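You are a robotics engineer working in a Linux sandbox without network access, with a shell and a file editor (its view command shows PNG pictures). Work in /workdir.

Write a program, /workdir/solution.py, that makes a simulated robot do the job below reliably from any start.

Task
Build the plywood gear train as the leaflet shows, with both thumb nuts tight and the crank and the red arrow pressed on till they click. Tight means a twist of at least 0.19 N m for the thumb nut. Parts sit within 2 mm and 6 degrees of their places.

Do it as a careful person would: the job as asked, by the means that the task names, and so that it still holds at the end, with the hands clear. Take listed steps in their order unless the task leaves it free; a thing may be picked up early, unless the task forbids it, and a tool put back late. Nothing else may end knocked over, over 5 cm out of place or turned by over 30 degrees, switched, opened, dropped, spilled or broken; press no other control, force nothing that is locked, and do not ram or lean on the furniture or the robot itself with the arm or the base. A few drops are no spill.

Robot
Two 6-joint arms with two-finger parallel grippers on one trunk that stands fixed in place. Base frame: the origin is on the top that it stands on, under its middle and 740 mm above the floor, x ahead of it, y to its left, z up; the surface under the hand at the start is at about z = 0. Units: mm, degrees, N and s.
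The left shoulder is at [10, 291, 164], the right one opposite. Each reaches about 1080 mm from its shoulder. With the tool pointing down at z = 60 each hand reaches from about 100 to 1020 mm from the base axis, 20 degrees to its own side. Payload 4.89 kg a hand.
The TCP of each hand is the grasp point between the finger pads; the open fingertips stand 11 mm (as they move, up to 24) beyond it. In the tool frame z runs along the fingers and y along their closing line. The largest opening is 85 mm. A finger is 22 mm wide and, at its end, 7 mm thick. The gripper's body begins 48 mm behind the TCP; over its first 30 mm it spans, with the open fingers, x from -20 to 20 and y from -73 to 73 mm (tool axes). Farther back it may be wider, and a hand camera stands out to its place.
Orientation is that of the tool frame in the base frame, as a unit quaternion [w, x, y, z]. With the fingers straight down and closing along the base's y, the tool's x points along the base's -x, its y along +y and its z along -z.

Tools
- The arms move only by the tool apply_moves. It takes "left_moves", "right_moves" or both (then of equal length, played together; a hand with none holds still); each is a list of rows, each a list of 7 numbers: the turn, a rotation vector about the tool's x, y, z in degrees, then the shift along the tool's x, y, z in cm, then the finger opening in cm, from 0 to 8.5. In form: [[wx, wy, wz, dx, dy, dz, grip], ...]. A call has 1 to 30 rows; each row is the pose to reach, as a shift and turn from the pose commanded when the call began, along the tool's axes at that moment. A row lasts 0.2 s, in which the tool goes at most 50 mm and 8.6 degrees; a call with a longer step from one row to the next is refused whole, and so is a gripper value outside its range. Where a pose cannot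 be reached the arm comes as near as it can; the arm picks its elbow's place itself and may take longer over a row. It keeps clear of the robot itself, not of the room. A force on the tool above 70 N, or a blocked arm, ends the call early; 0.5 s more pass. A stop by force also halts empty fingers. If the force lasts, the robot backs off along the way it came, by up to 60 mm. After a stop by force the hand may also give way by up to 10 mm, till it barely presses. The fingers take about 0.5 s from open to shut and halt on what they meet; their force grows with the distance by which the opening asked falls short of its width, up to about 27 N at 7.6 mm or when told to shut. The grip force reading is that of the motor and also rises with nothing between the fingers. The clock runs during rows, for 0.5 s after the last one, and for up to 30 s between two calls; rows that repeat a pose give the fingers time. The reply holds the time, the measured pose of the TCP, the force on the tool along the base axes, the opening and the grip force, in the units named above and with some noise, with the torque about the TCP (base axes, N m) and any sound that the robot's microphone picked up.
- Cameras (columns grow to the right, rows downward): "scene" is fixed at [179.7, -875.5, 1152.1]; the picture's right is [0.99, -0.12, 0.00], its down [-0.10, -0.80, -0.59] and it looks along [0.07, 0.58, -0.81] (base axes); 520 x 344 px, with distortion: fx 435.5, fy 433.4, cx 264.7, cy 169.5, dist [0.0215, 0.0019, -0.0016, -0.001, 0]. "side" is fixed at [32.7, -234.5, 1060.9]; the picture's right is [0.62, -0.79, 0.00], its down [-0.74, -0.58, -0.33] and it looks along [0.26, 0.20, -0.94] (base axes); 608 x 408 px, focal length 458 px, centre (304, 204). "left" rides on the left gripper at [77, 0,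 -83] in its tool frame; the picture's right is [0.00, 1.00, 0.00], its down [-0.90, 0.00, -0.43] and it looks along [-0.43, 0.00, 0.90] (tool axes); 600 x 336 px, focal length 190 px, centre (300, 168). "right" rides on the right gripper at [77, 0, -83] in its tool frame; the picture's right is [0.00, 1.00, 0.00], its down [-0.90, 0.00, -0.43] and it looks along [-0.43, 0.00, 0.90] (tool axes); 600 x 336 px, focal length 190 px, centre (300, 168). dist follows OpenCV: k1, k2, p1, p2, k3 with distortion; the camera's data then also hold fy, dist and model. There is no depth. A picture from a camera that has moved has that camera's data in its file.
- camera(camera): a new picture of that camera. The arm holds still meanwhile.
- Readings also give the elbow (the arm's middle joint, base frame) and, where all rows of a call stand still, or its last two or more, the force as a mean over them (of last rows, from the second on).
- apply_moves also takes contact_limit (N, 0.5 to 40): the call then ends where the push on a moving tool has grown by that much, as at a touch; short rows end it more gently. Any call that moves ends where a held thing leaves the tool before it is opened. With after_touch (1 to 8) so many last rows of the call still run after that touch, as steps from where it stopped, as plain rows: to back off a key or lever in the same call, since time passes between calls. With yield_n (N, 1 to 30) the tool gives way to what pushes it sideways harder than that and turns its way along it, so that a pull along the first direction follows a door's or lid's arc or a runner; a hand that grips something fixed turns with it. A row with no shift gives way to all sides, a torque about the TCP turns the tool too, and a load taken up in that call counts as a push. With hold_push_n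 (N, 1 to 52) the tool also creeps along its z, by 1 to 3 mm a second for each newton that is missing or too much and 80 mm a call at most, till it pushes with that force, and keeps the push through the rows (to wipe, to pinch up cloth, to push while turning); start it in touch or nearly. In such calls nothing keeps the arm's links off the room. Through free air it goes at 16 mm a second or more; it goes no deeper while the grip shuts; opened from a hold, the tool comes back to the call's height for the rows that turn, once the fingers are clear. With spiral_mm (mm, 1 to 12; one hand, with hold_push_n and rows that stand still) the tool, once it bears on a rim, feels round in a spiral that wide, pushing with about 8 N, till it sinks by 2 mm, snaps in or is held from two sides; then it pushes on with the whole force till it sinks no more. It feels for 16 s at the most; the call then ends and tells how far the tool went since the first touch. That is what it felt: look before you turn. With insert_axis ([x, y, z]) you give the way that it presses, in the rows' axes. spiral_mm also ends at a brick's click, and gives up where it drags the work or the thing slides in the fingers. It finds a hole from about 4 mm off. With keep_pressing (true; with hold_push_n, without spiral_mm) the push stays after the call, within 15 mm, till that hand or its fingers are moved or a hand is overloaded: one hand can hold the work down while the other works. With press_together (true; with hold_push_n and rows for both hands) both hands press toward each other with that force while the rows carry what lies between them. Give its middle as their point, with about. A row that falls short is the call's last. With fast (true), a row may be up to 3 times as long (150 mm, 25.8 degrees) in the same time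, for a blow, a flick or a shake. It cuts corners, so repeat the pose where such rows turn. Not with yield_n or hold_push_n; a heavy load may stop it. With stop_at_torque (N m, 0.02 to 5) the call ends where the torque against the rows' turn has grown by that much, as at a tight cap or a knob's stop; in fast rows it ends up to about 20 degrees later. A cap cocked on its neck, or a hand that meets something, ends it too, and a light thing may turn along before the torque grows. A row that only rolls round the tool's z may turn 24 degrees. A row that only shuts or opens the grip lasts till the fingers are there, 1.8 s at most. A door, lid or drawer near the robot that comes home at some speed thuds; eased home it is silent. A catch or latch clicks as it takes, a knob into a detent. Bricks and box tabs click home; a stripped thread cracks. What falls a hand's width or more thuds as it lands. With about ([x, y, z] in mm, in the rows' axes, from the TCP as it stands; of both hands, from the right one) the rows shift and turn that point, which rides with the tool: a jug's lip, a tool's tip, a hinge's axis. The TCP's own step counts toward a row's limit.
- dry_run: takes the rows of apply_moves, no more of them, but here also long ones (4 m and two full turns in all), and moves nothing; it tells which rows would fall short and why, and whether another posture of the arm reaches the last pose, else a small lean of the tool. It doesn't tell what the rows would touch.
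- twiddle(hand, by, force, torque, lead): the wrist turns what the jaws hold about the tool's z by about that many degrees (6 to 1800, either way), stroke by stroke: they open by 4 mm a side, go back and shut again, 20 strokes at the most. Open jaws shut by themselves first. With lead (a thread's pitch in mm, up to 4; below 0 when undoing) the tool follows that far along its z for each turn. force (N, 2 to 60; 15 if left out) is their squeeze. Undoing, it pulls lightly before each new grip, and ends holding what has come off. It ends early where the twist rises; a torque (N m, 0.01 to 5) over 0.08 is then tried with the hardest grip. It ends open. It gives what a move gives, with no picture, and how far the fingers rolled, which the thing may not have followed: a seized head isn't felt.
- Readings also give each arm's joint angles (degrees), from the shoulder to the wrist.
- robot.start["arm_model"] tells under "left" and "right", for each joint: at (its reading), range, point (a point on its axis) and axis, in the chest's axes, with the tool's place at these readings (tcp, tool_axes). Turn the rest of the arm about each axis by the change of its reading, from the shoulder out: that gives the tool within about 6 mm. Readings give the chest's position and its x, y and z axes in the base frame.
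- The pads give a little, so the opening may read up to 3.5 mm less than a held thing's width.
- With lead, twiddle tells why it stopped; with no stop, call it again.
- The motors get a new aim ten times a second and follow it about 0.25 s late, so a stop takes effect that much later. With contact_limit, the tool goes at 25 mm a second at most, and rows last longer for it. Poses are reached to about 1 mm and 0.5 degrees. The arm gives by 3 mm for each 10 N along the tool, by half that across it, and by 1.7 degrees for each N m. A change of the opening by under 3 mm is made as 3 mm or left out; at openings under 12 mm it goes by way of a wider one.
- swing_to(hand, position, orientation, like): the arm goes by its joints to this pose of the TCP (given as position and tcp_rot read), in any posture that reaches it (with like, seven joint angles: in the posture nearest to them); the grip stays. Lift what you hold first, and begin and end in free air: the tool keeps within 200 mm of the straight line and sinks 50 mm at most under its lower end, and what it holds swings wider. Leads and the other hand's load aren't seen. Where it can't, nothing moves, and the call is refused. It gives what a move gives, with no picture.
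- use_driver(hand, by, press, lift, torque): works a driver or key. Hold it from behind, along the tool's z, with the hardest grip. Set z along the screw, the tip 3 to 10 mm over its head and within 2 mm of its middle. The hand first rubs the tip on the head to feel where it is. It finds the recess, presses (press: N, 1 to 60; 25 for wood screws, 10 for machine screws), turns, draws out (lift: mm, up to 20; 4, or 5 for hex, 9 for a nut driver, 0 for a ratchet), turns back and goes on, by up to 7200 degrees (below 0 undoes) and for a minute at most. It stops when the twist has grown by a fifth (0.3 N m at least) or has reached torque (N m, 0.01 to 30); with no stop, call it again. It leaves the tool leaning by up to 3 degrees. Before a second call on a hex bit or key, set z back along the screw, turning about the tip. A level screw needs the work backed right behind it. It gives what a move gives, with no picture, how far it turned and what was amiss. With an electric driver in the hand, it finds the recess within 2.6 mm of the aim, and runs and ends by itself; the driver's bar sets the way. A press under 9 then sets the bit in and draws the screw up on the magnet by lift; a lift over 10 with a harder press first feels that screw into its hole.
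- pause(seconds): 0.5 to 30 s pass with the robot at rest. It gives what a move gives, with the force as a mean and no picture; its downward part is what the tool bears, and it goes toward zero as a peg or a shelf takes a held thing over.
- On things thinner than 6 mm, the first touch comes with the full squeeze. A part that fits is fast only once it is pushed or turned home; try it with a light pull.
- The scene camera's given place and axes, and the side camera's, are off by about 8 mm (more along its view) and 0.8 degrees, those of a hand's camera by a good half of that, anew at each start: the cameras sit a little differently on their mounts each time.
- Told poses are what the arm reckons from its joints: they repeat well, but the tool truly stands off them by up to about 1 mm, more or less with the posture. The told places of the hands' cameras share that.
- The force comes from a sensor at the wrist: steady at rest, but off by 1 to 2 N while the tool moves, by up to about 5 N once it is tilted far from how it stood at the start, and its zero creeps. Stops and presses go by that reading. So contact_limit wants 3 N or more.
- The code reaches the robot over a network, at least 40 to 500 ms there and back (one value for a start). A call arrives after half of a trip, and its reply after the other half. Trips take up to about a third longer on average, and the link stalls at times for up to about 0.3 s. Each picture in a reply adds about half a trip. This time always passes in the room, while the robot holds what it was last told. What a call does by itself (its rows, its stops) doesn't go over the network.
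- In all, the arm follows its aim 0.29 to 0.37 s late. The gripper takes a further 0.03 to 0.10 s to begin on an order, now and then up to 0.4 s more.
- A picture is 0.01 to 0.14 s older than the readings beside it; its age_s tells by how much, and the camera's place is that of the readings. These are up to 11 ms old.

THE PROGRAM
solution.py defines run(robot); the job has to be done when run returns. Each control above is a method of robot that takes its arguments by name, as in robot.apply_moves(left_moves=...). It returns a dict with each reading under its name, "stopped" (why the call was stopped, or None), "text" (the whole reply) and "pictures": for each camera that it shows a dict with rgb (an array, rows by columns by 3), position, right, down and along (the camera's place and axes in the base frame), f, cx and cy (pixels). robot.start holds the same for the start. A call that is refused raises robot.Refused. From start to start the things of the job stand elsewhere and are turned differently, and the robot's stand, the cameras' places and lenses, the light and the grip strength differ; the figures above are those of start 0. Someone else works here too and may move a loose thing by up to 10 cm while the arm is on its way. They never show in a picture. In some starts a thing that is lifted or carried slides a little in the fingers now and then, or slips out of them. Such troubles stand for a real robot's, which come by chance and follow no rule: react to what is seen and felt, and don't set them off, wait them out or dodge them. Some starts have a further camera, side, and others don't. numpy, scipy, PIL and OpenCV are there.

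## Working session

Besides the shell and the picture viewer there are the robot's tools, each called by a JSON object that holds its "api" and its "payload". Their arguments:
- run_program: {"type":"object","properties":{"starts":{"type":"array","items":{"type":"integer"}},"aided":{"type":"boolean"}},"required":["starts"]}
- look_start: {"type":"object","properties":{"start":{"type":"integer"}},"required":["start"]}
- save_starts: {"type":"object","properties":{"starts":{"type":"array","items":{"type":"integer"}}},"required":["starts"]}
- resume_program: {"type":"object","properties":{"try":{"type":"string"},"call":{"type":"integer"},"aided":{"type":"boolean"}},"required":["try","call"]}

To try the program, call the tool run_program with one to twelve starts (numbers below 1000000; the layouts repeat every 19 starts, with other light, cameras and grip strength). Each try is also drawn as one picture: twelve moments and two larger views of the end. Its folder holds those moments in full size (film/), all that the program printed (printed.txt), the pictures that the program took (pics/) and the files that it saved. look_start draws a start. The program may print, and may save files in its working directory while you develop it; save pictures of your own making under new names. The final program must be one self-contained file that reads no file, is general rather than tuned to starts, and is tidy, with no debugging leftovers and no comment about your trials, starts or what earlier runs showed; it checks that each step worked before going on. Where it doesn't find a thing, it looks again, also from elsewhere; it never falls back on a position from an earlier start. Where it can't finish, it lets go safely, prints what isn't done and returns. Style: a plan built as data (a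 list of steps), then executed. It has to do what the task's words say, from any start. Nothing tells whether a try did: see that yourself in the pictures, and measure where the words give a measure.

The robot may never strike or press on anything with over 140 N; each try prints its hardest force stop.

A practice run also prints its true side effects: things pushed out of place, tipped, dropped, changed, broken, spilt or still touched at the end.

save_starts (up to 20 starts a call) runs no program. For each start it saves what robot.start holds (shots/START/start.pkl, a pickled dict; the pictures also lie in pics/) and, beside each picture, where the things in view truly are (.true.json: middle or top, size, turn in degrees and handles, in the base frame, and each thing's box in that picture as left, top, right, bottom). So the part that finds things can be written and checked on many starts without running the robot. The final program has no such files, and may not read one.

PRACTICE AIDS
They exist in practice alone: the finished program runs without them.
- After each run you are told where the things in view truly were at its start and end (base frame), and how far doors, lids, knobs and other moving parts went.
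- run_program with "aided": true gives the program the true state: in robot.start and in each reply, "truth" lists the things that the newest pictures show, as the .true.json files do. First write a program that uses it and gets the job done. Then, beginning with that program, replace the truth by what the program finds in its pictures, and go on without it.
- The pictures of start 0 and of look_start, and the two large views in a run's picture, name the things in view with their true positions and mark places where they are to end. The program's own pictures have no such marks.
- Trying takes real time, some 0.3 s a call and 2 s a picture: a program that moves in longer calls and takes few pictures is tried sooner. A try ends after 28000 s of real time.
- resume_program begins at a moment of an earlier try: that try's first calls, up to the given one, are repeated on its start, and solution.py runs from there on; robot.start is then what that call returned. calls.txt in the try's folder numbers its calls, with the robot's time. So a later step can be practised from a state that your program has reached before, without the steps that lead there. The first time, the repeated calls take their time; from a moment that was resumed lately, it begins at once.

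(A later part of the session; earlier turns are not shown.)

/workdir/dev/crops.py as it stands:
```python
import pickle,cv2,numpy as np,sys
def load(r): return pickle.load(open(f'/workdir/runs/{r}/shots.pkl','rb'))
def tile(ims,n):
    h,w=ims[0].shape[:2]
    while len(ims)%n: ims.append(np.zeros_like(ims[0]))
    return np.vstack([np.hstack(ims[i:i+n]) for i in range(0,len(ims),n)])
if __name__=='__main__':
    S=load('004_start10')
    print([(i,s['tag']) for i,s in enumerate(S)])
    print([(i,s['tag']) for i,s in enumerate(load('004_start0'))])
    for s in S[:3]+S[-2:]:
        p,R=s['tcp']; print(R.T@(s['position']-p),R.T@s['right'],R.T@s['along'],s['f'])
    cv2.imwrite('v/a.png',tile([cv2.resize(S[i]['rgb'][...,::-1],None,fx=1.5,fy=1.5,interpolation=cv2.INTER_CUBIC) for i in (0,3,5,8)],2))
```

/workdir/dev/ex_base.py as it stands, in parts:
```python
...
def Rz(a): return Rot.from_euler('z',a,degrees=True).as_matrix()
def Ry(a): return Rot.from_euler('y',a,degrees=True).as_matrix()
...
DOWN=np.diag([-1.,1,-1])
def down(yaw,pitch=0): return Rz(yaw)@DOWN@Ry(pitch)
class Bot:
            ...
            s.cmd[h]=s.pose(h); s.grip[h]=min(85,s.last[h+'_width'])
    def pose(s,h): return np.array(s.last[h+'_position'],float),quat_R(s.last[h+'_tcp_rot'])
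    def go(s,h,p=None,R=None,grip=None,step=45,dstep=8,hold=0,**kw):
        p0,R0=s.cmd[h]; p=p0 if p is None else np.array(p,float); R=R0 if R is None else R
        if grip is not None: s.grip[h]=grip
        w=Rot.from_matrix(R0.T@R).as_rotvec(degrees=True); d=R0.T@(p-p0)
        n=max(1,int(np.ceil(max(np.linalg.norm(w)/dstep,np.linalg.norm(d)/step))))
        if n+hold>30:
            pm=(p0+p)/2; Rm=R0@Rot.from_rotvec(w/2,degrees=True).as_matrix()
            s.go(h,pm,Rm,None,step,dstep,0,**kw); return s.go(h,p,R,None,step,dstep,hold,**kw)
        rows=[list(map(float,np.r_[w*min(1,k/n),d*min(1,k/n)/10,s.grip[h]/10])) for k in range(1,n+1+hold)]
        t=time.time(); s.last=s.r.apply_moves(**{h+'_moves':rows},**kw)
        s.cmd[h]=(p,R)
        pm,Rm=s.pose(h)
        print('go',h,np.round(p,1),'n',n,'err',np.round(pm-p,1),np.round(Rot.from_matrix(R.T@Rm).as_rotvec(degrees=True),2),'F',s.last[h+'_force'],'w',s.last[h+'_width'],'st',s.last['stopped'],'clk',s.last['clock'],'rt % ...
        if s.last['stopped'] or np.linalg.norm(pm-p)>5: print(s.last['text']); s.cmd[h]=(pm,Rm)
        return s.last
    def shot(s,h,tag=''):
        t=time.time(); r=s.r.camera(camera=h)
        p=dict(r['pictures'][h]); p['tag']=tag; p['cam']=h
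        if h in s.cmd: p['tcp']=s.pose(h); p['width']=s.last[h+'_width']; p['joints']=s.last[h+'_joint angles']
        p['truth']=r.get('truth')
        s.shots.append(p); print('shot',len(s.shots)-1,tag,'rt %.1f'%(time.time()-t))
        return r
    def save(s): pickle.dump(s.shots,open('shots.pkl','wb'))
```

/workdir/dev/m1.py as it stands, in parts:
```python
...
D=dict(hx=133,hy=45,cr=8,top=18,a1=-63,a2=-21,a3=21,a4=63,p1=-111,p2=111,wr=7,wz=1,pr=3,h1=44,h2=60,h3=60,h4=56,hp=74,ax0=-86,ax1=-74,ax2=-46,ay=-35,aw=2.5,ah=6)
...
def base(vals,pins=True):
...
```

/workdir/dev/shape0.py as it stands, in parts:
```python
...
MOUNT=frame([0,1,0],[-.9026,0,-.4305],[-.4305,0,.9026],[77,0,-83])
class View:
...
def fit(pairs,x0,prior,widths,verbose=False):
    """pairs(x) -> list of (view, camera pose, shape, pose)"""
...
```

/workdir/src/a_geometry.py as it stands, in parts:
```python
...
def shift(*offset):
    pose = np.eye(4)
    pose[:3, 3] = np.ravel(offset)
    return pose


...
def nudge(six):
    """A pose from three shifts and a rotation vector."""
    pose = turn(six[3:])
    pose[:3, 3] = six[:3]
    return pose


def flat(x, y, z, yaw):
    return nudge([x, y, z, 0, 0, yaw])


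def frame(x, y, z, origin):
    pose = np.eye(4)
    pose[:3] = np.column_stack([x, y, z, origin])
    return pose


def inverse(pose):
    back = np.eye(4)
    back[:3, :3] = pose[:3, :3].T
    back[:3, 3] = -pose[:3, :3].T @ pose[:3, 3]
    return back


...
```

View /workdir/v/a.png

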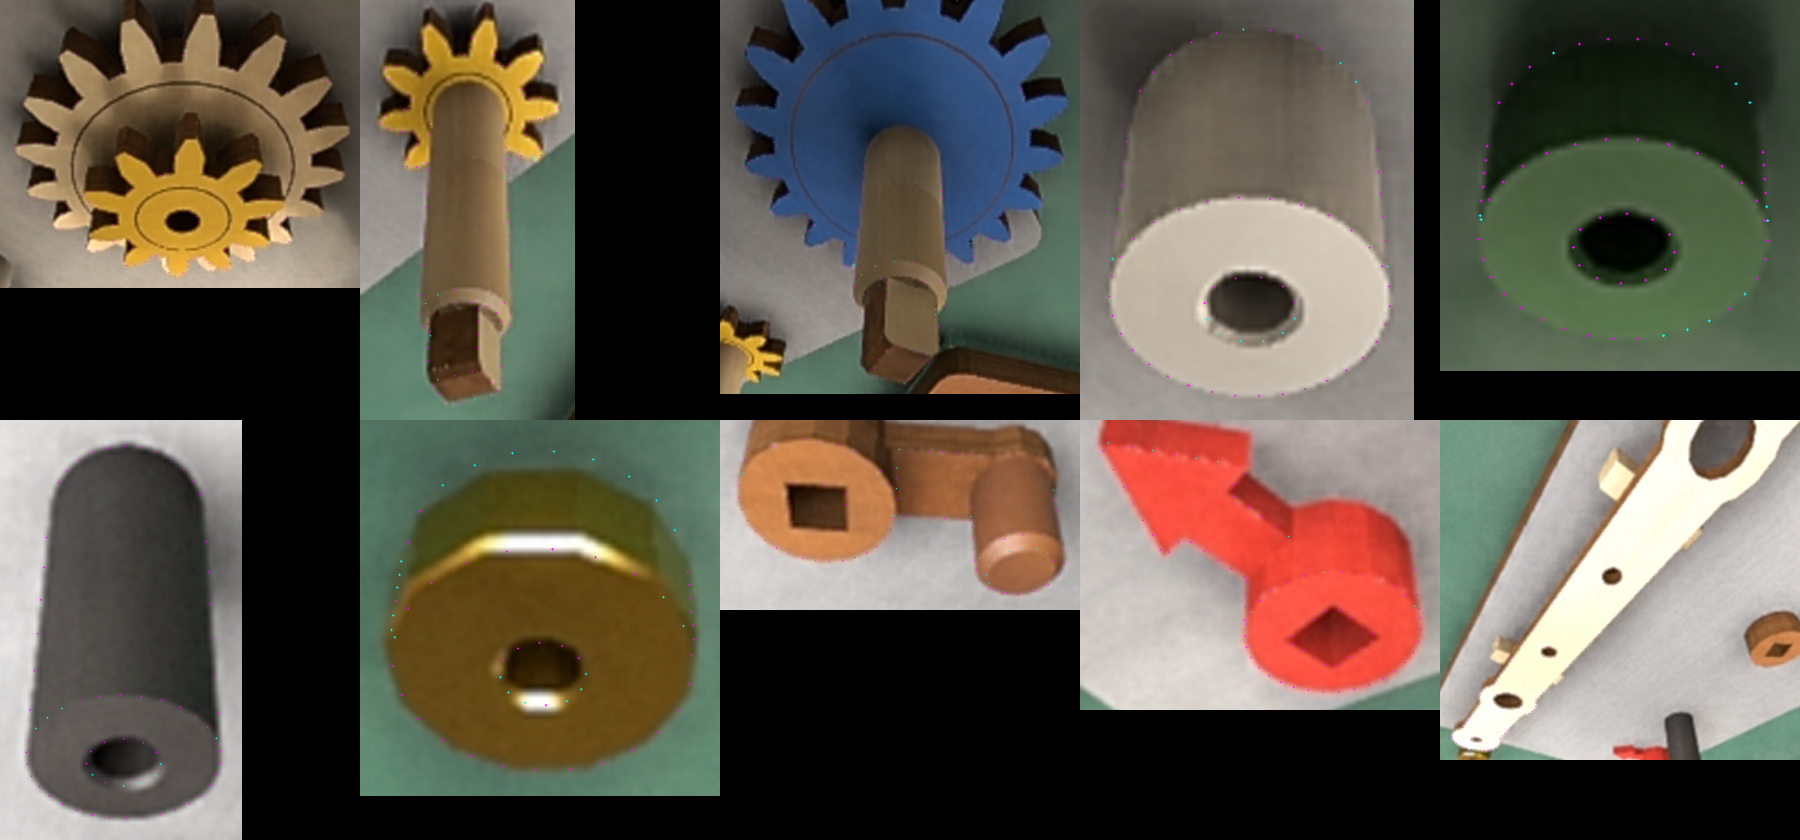

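```bash
cd /workdir; cat dev/ex_base.py > solution.py; cat >> solution.py <<'E'
import sys
CAM=np.array([77,0,-83.])
def run(robot):
    sys.stdout=open('log.txt','w')
    b=Bot(robot); h='right'
    def rep(tag):
        p,R=b.pose(h); print(tag,'err',np.round(p-b.cmd[h][0],1),np.round(Rot.from_matrix(b.cmd[h][1].T@R).as_rotvec(degrees=True),2),b.last[h+'_force'],b.last['clock'])
    def campose():
        r=robot.camera(camera=h); p=r['pictures'][h]; print('  cam',np.round(p['position']-b.cmd[h][1]@CAM-b.cmd[h][0],1))
    for k in('left','right'):
        p=b.cmd[k][0].copy(); p[2]=340; b.go(k,p)
    b.go('left',[330,300,250],down(0))
    b.go(h,[400,-520,120],down(0))
    for i in range(3): campose()
    for i in range(4): b.last=robot.pause(seconds=.5); rep('pause')
    for i in range(3): b.go(h); 
    for d in([.5,0,0],[.5,0,0],[-.5,0,0],[-.5,0,0],[0,.5,0],[0,-.5,0],[0,0,-5],[0,0,-5],[0,0,-20],[0,0,20],[0,0,-20],[20,0,0],[-20,0,0]):
        b.go(h,b.cmd[h][0]+d,step=5); campose()
    b.go(h,[450,-560,40],grip=20,hold=3)
    b.go(h,[450,-560,15],step=2,contact_limit=4)
    b.last=robot.pause(seconds=.5); rep('pause')
    b.go(h,b.cmd[h][0]+[0,0,10]); b.go(h,grip=0,hold=3)
    b.go(h,[450,-560,15],step=1,contact_limit=4)
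    b.go(h,b.cmd[h][0]+[0,0,10]); b.go(h,grip=60,hold=3)
    b.go(h,[450,-560,10],step=5,contact_limit=4)
    b.go(h,b.cmd[h][0]+[0,0,10]); b.go(h,grip=20,hold=3)
    r=robot.apply_moves(right_moves=[[0,0,0,0,0,0,2]]*5,hold_push_n=10); print(r['text'])
    b.last=r; b.cmd[h]=b.pose(h)
    b.go(h,[450,-560,200],grip=25)
    b.go(h,[300,-60,200],down(0))
    R=Rz(-90)@Ry(-65)@DOWN
    b.go('left',np.array([330,130,290])-R@CAM,R,hold=1); b.shot('left')
    b.go(h,None,down(90),hold=1); b.shot('left')
    b.go(h,grip=85,hold=3); b.shot('left')
    b.save(); sys.stdout.flush()
E
```

```text
(no output)
```

{"api": "run_program", "payload": {"starts": [10]}}

```text
start 10: the program ran to its end; ended at 70 s after 60 calls; force stops 0; side effects: none; picture: runs/005_start10/film.png
truly, at the start (base frame, mm): gear train base middle [295.0, 71.0, 37.0], turned 33.0 degrees; drive pinion middle [334.0, 235.0, 50.0], turned 69.0 degrees; double gear middle [355.0, 390.0, 24.0], turned -108.0 degrees; double gear middle [168.0, 274.0, 8.0], turned -83.0 degrees; output gear middle [415.0, 252.0, 41.0], turned -64.0 degrees; short spacer middle [196.0, 411.0, 5.0], turned 129.0 degrees; tall spacer middle [311.0, 325.0, 25.0], turned -127.0 degrees; pillar sleeve middle [337.0, -389.0, 34.0], turned 17.0 degrees; pillar sleeve middle [288.0, -227.0, 34.0], turned -83.0 degrees; bridge plate middle [392.0, -270.0, 28.0], turned -89.0 degrees; thumb nut middle [198.0, -139.0, 6.0], turned 92.0 degrees; thumb nut middle [370.0, -86.0, 6.0], turned 36.0 degrees; crank middle [300.0, -307.0, 27.0], turned -59.0 degrees; arrow middle [277.0, -181.0, 22.0], turned 106.0 degrees; gear train leaflet middle [585.0, 99.0, 133.0], turned -85.0 degrees; bridge parts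 board middle [330.0, -271.0, 13.0], turned -89.0 degrees
truly, at the end (base frame, mm): gear train base middle [295.0, 71.0, 37.0], turned 33.0 degrees; drive pinion middle [334.0, 235.0, 50.0], turned 69.0 degrees; double gear middle [355.0, 390.0, 24.0], turned -108.0 degrees; double gear middle [168.0, 274.0, 8.0], turned -83.0 degrees; output gear middle [415.0, 252.0, 41.0], turned -64.0 degrees; tall spacer middle [311.0, 325.0, 25.0], turned -127.0 degrees; pillar sleeve middle [337.0, -389.0, 34.0], turned 17.0 degrees; pillar sleeve middle [288.0, -227.0, 34.0], turned -83.0 degrees; bridge plate middle [392.0, -270.0, 28.0], turned -89.0 degrees; thumb nut middle [198.0, -139.0, 6.0], turned 92.0 degrees; thumb nut middle [370.0, -86.0, 6.0], turned 36.0 degrees; crank middle [300.0, -307.0, 27.0], turned -59.0 degrees; arrow middle [277.0, -181.0, 22.0], turned 106.0 degrees; bridge parts board middle [330.0, -271.0, 13.0], turned -89.0 degrees; gear train leaflet middle [585.0, 99.0, 133.0], turned -85.0 degrees; gear parts board middle [341.0, 338.0, 8.0], turned -91.0 degrees
```

```bash
cd /workdir; grep -v -E "^(left_|chest|right_elbow|right_joint|right_tcp|clock|right joints)" runs/005_start10/log.txt | sed -E 's/ rt .*//; s/go right//' | cut -c1-210; python3 - <<'E'
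import sys; sys.path.insert(0,'dev')
from crops import *
S=load('005_start10'); cv2.imwrite('v/a.png',tile([cv2.resize(s['rgb'][:260,180:420,::-1][::-1,::-1],None,fx=2.5,fy=2.5,interpolation=cv2.INTER_CUBIC) for s in S],3))
E
```

```text
go left [579.  304.1 340. ] n 1 err [ 0.  -0.4 -0.1] [0. 0. 0.] F [-0.2, 0.1, -0.7] w 85.2 st None clk 1.0
 [ 545.2 -132.1  340. ] n 2 err [ 0.2  0.1 -0.3] [0. 0. 0.] F [0.6, -0.2, -0.2] w 85.2 st None clk 2.2
go left [330. 300. 250.] n 6 err [-0.1  0.1 -0.2] [ 0.   -0.11  0.  ] F [-0.2, 0.3, -0.1] w 85.2 st None clk 4.2
 [ 400. -520.  120.] n 11 err [0.3 0.  0.5] [-0.34 -0.11  0.  ] F [0.5, 0.2, 0.3] w 85.2 st None clk 7.2
  cam [ 0.   0.7 -0.3]
  cam [-0.2  0.6 -0.1]
  cam [-0.3  0.6 -0.1]
pause err [ 0.1 -0.4  0.6] [-0.11  0.    0.  ] [0.4, 0.2, 0.3] 8.8
pause err [ 0.1 -0.4  0.6] [-0.11  0.    0.  ] [0.4, 0.1, 0.3] 10.0
pause err [ 0.1 -0.4  0.6] [-0.11  0.    0.  ] [0.4, 0.3, 0.1] 11.1
pause err [ 0.1 -0.4  0.6] [-0.11  0.    0.  ] [0.2, 0.4, 0.3] 12.2
 [ 400. -520.  120.] n 1 err [ 0.1 -0.4  0.6] [-0.11  0.    0.  ] F [0.3, 0.4, 0.1] w 85.2 st None clk 13.2
 [ 400. -520.  120.] n 1 err [ 0.1 -0.4  0.6] [-0.11  0.    0.  ] F [0.4, 0.3, 0.2] w 85.2 st None clk 14.2
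 [ 400. -520.  120.] n 1 err [ 0.1 -0.4  0.6] [-0.11  0.    0.  ] F [0.3, 0.5, 0.3] w 85.2 st None clk 15.2
 [ 400.5 -520.   120. ] n 1 err [ 0.4 -0.6  0.8] [-0.11  0.    0.  ] F [0.5, 0.4, 0.2] w 85.2 st None clk 16.2
  cam [ 0.2  0.2 -0.2]
 [ 401. -520.  120.] n 1 err [-0.1 -0.6  0.8] [-0.11  0.    0.  ] F [0.4, 0.5, 0.2] w 85.2 st None clk 17.4
  cam [-0.3  0.2 -0.1]
 [ 400.5 -520.   120. ] n 1 err [ 0.4 -0.6  0.8] [-0.11  0.    0.  ] F [0.2, 0.3, 0.0] w 85.2 st None clk 18.6
  cam [ 0.2  0.2 -0.2]
 [ 400. -520.  120.] n 1 err [ 0.  -0.5  0.7] [-0.11  0.    0.  ] F [0.4, 0.1, 0.2] w 85.2 st None clk 19.8
  cam [-0.5  0.4  0.1]
 [ 400.  -519.5  120. ] n 1 err [ 0.  -1.   0.7] [-0.11  0.    0.  ] F [0.4, 0.2, 0.2] w 85.2 st None clk 20.9
  cam [-0.5 -0.1  0.1]
 [ 400. -520.  120.] n 1 err [ 0.  -0.5  0.7] [-0.11  0.    0.  ] F [0.3, 0.4, 0.0] w 85.2 st None clk 22.1
  cam [-0.5  0.3  0.1]
 [ 400. -520.  115.] n 1 err [ 0.1 -0.3  0.5] [-0.11  0.    0.  ] F [0.3, 0.2, 0.5] w 85.2 st None clk 23.3
  cam [-0.2  0.5 -0.2]
 [ 400. -520.  110.] n 1 err [-0.1 -0.2  0.6] [-0.11  0.    0.  ] F [0.4, 0.1, 0.5] w 85.2 st None clk 24.5
  cam [-0.2  0.3 -0.5]
 [ 400. -520.   90.] n 4 err [-0.1 -0.3  0.4] [-0.11  0.    0.  ] F [0.3, 0.2, 0.5] w 85.2 st None clk 26.3
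  cam [-0.2  0.5 -0.4]
 [ 400. -520.  110.] n 4 err [ 0.1 -0.7  0.9] [-0.11  0.    0.  ] F [0.4, -0.1, -0.7] w 85.2 st None clk 28.1
  cam [-0.2  0.4  0.2]
 [ 400. -520.   90.] n 4 err [ 0.3 -0.6  0.9] [-0.11  0.    0.  ] F [0.3, 0.0, 0.6] w 85.2 st None clk 29.8
  cam [0.1 0.4 0.1]
 [ 420. -520.   90.] n 4 err [ 0.2 -0.2  0.9] [-0.11  0.    0.  ] F [-0.4, 0.0, 0.1] w 85.2 st None clk 31.6
  cam [-0.3  0.8  0.1]
 [ 400. -520.   90.] n 4 err [ 0.  -0.6  0.6] [-0.11  0.    0.  ] F [0.9, 0.1, 0.1] w 85.2 st None clk 33.4
  cam [-0.5  0.3 -0.1]
 [ 450. -560.   40.] n 2 err [-0.1  0.2  0.5] [-0.11  0.    0.  ] F [0.0, 0.1, 0.2] w 19.9 st None clk 35.4
 [ 450. -560.   15.] n 13 err [ 0.4 -0.3  9. ] [-0.11  0.    0.  ] F [0.3, -0.2, 1.1] w 19.9 st stopped in row 11 (right hand): the force on the tool changed by as much as was asked; the commanded pose now lies
right_position: [450.4, -560.3, 24.0]
right_force: [0.3, -0.2, 1.1]
right_wrist_torque: [-0.01, -0.03, -0.01]
right_width: 19.9
right_finger_force: 0.1
stopped in row 11 (right hand): the force on the tool changed by as much as was asked; the commanded pose now lies on the row's line, as far along as the tool got
pause err [0. 0. 0.] [0. 0. 0.] [-0.1, -0.2, 0.8] 39.4
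 [ 450.4 -560.3   34. ] n 1 err [-0.6  0.3 -0.6] [0. 0. 0.] F [0.2, 0.1, -0.4] w 19.9 st None clk 40.4
 [ 450.4 -560.3   34. ] n 1 err [-0.7  0.3 -0.6] [0. 0. 0.] F [0.3, 0.2, -0.4] w 0.0 st None clk 42.2
 [ 450. -560.   15.] n 20 err [-0.2 -0.3  8.6] [0. 0. 0.] F [0.3, 0.3, 1.0] w 0.0 st stopped in row 13 (right hand): the force on the tool changed by as much as was asked; the commanded pose now lies on the row
right_position: [449.8, -560.3, 23.6]
right_force: [0.3, 0.3, 1.0]
right_wrist_torque: [-0.07, 0.03, -0.01]
right_width: 0.0
right_finger_force: 24.2
stopped in row 13 (right hand): the force on the tool changed by as much as was asked; the commanded pose now lies on the row's line, as far along as the tool got
 [ 449.8 -560.3   33.6] n 1 err [-0.1  0.2 -0.1] [0. 0. 0.] F [0.2, 0.0, -0.3] w 0.0 st None clk 46.5
 [ 449.8 -560.3   33.6] n 1 err [-0.1  0.2  0. ] [0. 0. 0.] F [0.1, 0.2, -0.3] w 60.5 st None clk 48.5
 [ 450. -560.   10.] n 5 err [-0.2 -0.2  8.6] [0. 0. 0.] F [0.7, 0.5, 1.5] w 60.5 st stopped in row 5 (right hand): the force on the tool changed by as much as was asked; the commanded pose now lies on the row'
right_position: [449.8, -560.2, 18.6]
right_force: [0.7, 0.5, 1.5]
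right_wrist_torque: [-0.03, 0.06, 0.0]
right_width: 60.5
right_finger_force: 0.0
stopped in row 5 (right hand): the force on the tool changed by as much as was asked; the commanded pose now lies on the row's line, as far along as the tool got
 [ 449.8 -560.2   28.6] n 1 err [-0.1 -0.1 -0.3] [0. 0. 0.] F [0.0, -0.1, -0.3] w 60.5 st None clk 51.2
 [ 449.8 -560.2   28.6] n 1 err [-0.1 -0.1 -0.3] [0. 0. 0.] F [0.0, 0.0, -0.4] w 20.4 st None clk 53.2
right_position: [449.8, -560.4, 23.8]
right_force: [-1.3, 1.4, 9.6]
right_mean force: [-1.1, 0.89, 7.74]
right_wrist_torque: [0.03, 0.06, 0.01]
right_width: 20.4
right_finger_force: 0.2
 [ 450. -560.  200.] n 4 err [-0.1  1.  -3.4] [0.11 0.   0.  ] F [0.3, 0.0, -0.3] w 25.2 st None clk 56.6
 [300. -60. 200.] n 12 err [ 0.3  0.5 -4.3] [0.23 0.   0.  ] F [0.7, -0.2, 0.1] w 25.2 st None clk 59.8
go left [330.   22.2 324.7] n 14 err [0.1 0.2 0.1] [-0.18  0.    0.02] F [0.6, -1.5, 1.9] w 85.2 st None clk 63.6
shot 0 
 [300. -60. 200.] n 12 err [-0.1  0.9 -4.5] [-0.16  0.    0.16] F [0.6, -0.5, 0.2] w 25.2 st None clk 67.2
shot 1 
 [300. -60. 200.] n 1 err [-0.1  0.9 -4.5] [-0.16  0.    0.16] F [0.6, -0.6, 0.3] w 85.2 st None clk 69.4
shot 2 
```

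View /workdir/v/a.png

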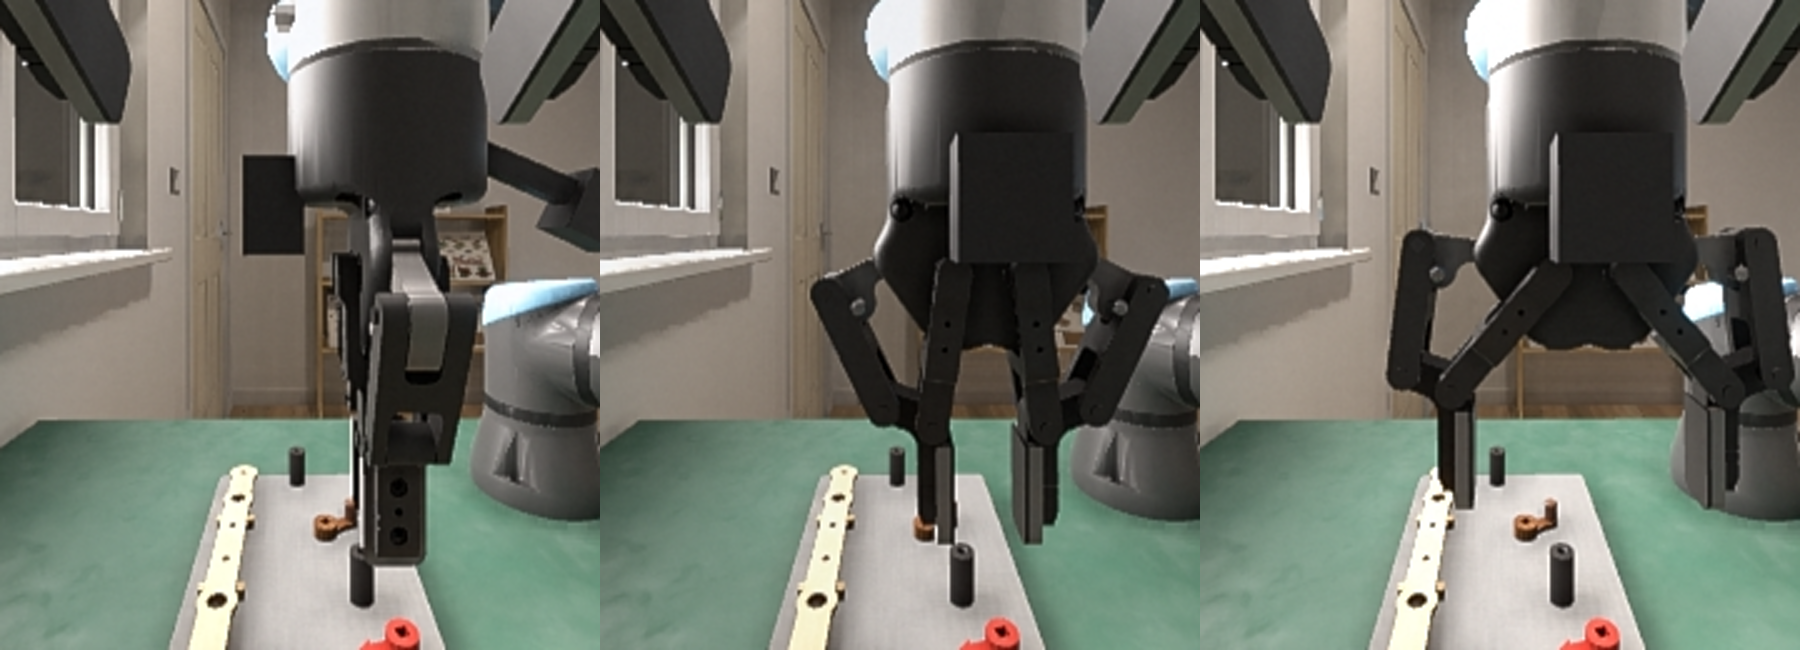

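```bash
cd /workdir; cat > dev/m4.py <<'E'
exec(open('/workdir/dev/m2.py').read().split("mounts={}")[0])
v0=tuple(D.values())
for run,b0 in(('004_start10',(295,71,33)),('004_start0',(287,-39,170))):
    S=load(run)
    for hand in('left','right'):
        SS=[s for s in S if s['tag']=='gear train base' and s['cam']==hand]
        for mode in('cam','tcp'):
            V=[View(s) for s in SS]; dis=[]
            for v,s in zip(V,SS):
                p,R=s['tcp']; d=v.tool[:3,3]-p; dis.append(d)
                if mode=='tcp': v.told=shift(-d)@v.told
            def pairs(x,V=V[:5],pins=False): return [(v,v.told@nudge(x[3:9]),base(v0,pins),flat(b0[0]+x[0],b0[1]+x[1],0,b0[2]+x[2])) for v in V]
            x,obs,sd=fit(pairs,np.zeros(9),[1,1,1,5,5,8,.5,.5,.5],[10,10,8,6,4,3,2,1.5,1,1]);
            x,obs,sd=fit(lambda x:pairs(x,V,True),x,[1,1,1,5,5,8,.5,.5,.5],[2,1.5,1,1],True); print(run,hand,mode,x.round(2))
            if mode=='cam':
              for (v,cam,sh,pose),d in zip(pairs(x,V,True),dis):
                y,o,sd=fit(lambda y:[(v,shift(y)@cam,sh,pose)],np.zeros(3),[3,3,3],[1.5,1,1]); print('   corr',y.round(2),'cam-tcp',d.round(2))
E
time python3 dev/m4.py; python3 - <<'E'
import sys; sys.path.insert(0,'dev')
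exec(open('/workdir/dev/shape0.py').read())
import pickle
for s in range(6):
    st=pickle.load(open(f'shots/{s}/start.pkl','rb'))
    for h in('left','right'):
        p=st['pictures'][h]; T=frame(p['right'],p['down'],p['along'],p['position'])@inverse(MOUNT); q=st[h+'_tcp_rot']
        R=Rotation.from_quat(q[1:]+q[:1]).as_matrix()
        print(s,h,(T[:3,3]-st[h+'_position']).round(2),Rotation.from_matrix(R.T@T[:3,:3]).as_rotvec(degrees=True).round(2),(np.array(st['arm_model'][h]['tcp'])+st['chest position']-st[h+'_position']).round(1))
E
```

```text
rms 0.293 support 0.58 n 2832
004_start10 left cam [ 0.3  -0.37  0.47  1.45 -3.13  5.43  0.19 -0.05  0.01]
   corr [-0.   -0.37 -0.36] cam-tcp [ 0.34 -0.04  0.28]
   corr [ 0.22  0.02 -0.45] cam-tcp [ 0.41 -0.52  0.58]
   corr [ 0.01 -0.11 -0.23] cam-tcp [ 0.56 -0.11  0.6 ]
   corr [ 0.26  0.03 -0.23] cam-tcp [-0.03 -0.27  0.42]
   corr [ 0.06  0.12 -0.22] cam-tcp [ 0.3  -0.14  0.1 ]
   corr [-0.04  0.01 -0.01] cam-tcp [ 0.38 -0.07  0.53]
   corr [-0.1   0.02  0.12] cam-tcp [ 0.17 -0.07  0.39]
   corr [-0.05 -0.04 -0.07] cam-tcp [0.22 0.11 0.54]
   corr [ 0.07  0.23 -0.01] cam-tcp [ 0.33 -0.3   0.42]
rms 0.306 support 0.57 n 2831
004_start10 left tcp [-0.02 -0.18  0.49  1.44 -2.77  5.05  0.22 -0.03 -0.01]
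rms 0.289 support 0.55 n 1819
004_start10 right cam [ 0.31  0.3   0.42  1.61  0.38 -7.9   0.5  -0.04  0.11]
   corr [ 0.03  0.06 -0.02] cam-tcp [-0.25  0.74 -0.73]
   corr [ 0.05 -0.21 -0.29] cam-tcp [-0.58  1.06 -0.69]
   corr [-0.27 -0.1  -0.09] cam-tcp [ 0.09  0.9  -0.75]
   corr [-0.08  0.01 -0.04] cam-tcp [-0.1   1.01 -0.93]
   corr [0.16 0.02 0.25] cam-tcp [-0.44  0.64 -0.97]
rms 0.294 support 0.54 n 1818
004_start10 right tcp [ 0.58 -0.52  0.5   1.65 -0.2  -7.15  0.44 -0.04  0.05]
rms 0.285 support 0.55 n 2962
004_start0 left cam [-0.64  0.1  -0.24 -0.35 -5.21 -8.72  0.03 -0.02 -0.24]
   corr [ 0.03 -0.05  0.  ] cam-tcp [ 0.15 -0.08  0.44]
   corr [0.07 0.06 0.24] cam-tcp [0.35 0.13 0.44]
   corr [0.14 0.09 0.05] cam-tcp [0.47 0.1  0.47]
   corr [ 0.12 -0.05  0.38] cam-tcp [0.11 0.37 0.17]
   corr [ 0.03 -0.07  0.12] cam-tcp [0.29 0.54 0.44]
   corr [-0.17  0.05 -0.03] cam-tcp [0.5  0.1  0.58]
   corr [-0.05 -0.01  0.12] cam-tcp [0.62 0.51 0.58]
   corr [ 0.12 -0.03 -0.2 ] cam-tcp [0.25 0.41 0.66]
   corr [-0.03 -0.07 -0.12] cam-tcp [0.35 0.4  0.61]
rms 0.283 support 0.55 n 2959
004_start0 left tcp [-0.91 -0.1  -0.24 -0.09 -4.75 -9.13  0.05 -0.05 -0.26]
rms 0.28 support 0.5 n 1742
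004_start0 right cam [-1.39 -0.5  -0.25  3.52  0.33 -2.75 -0.45  0.27  0.05]
   corr [ 0.03 -0.05 -0.28] cam-tcp [-1.04 -0.51 -0.56]
   corr [ 0.02 -0.06 -0.13] cam-tcp [-1.02 -0.23 -1.05]
   corr [-0.21  0.07 -0.12] cam-tcp [-0.96 -0.02 -0.75]
   corr [-0.12  0.01  0.02] cam-tcp [-1.05 -0.15 -0.72]
   corr [0.15 0.03 0.11] cam-tcp [-1.25 -0.22 -1.06]
rms 0.284 support 0.5 n 1741
004_start0 right tcp [-0.21 -0.16 -0.23  3.89  0.34 -1.93 -0.41  0.19  0.03]
0 left [0.3  0.38 0.31] [ 0.08 -0.   -0.15] [-0.1  0.  -0.2]
0 right [-1.06 -0.08 -0.77] [ 0.04 -0.02 -0.04] [-0.2 -0.1  0. ]
1 left [ 0.23 -0.09  0.63] [-0.05 -0.02  0.05] [-0.4 -0.3  0.1]
1 right [-0.55  1.58 -1.06] [-0.07 -0.03  0.05] [-0.1 -0.4  0.1]
2 left [0.02 0.28 0.21] [-0.03 -0.08  0.04] [-0.1 -0.1  0.2]
2 right [-0.21 -1.33 -0.63] [-0.04 -0.06 -0.  ] [-0.2 -0.1  0.1]
3 left [-0.05  0.27  0.47] [ 0.04 -0.06 -0.01] [0.3 0.  0.1]
3 right [-0.41 -1.31 -0.93] [-0.01 -0.06 -0.02] [0.2 0.  0. ]
4 left [0.41 0.18 0.32] [0.06 0.13 0.02] [-0.3  0.  -0.2]
4 right [-1.3   0.61 -1.28] [-0.    0.14  0.07] [-0.1  0.  -0.1]
5 left [0.76 0.   0.74] [ 0.02 -0.11 -0.1 ] [-0.2  0.1  0.1]
5 right [-0.72  1.35 -0.53] [-0.02 -0.13 -0.09] [-0.3  0.3  0. ]
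real	0m4.306s
user	0m3.990s
sys	0m0.299s
```

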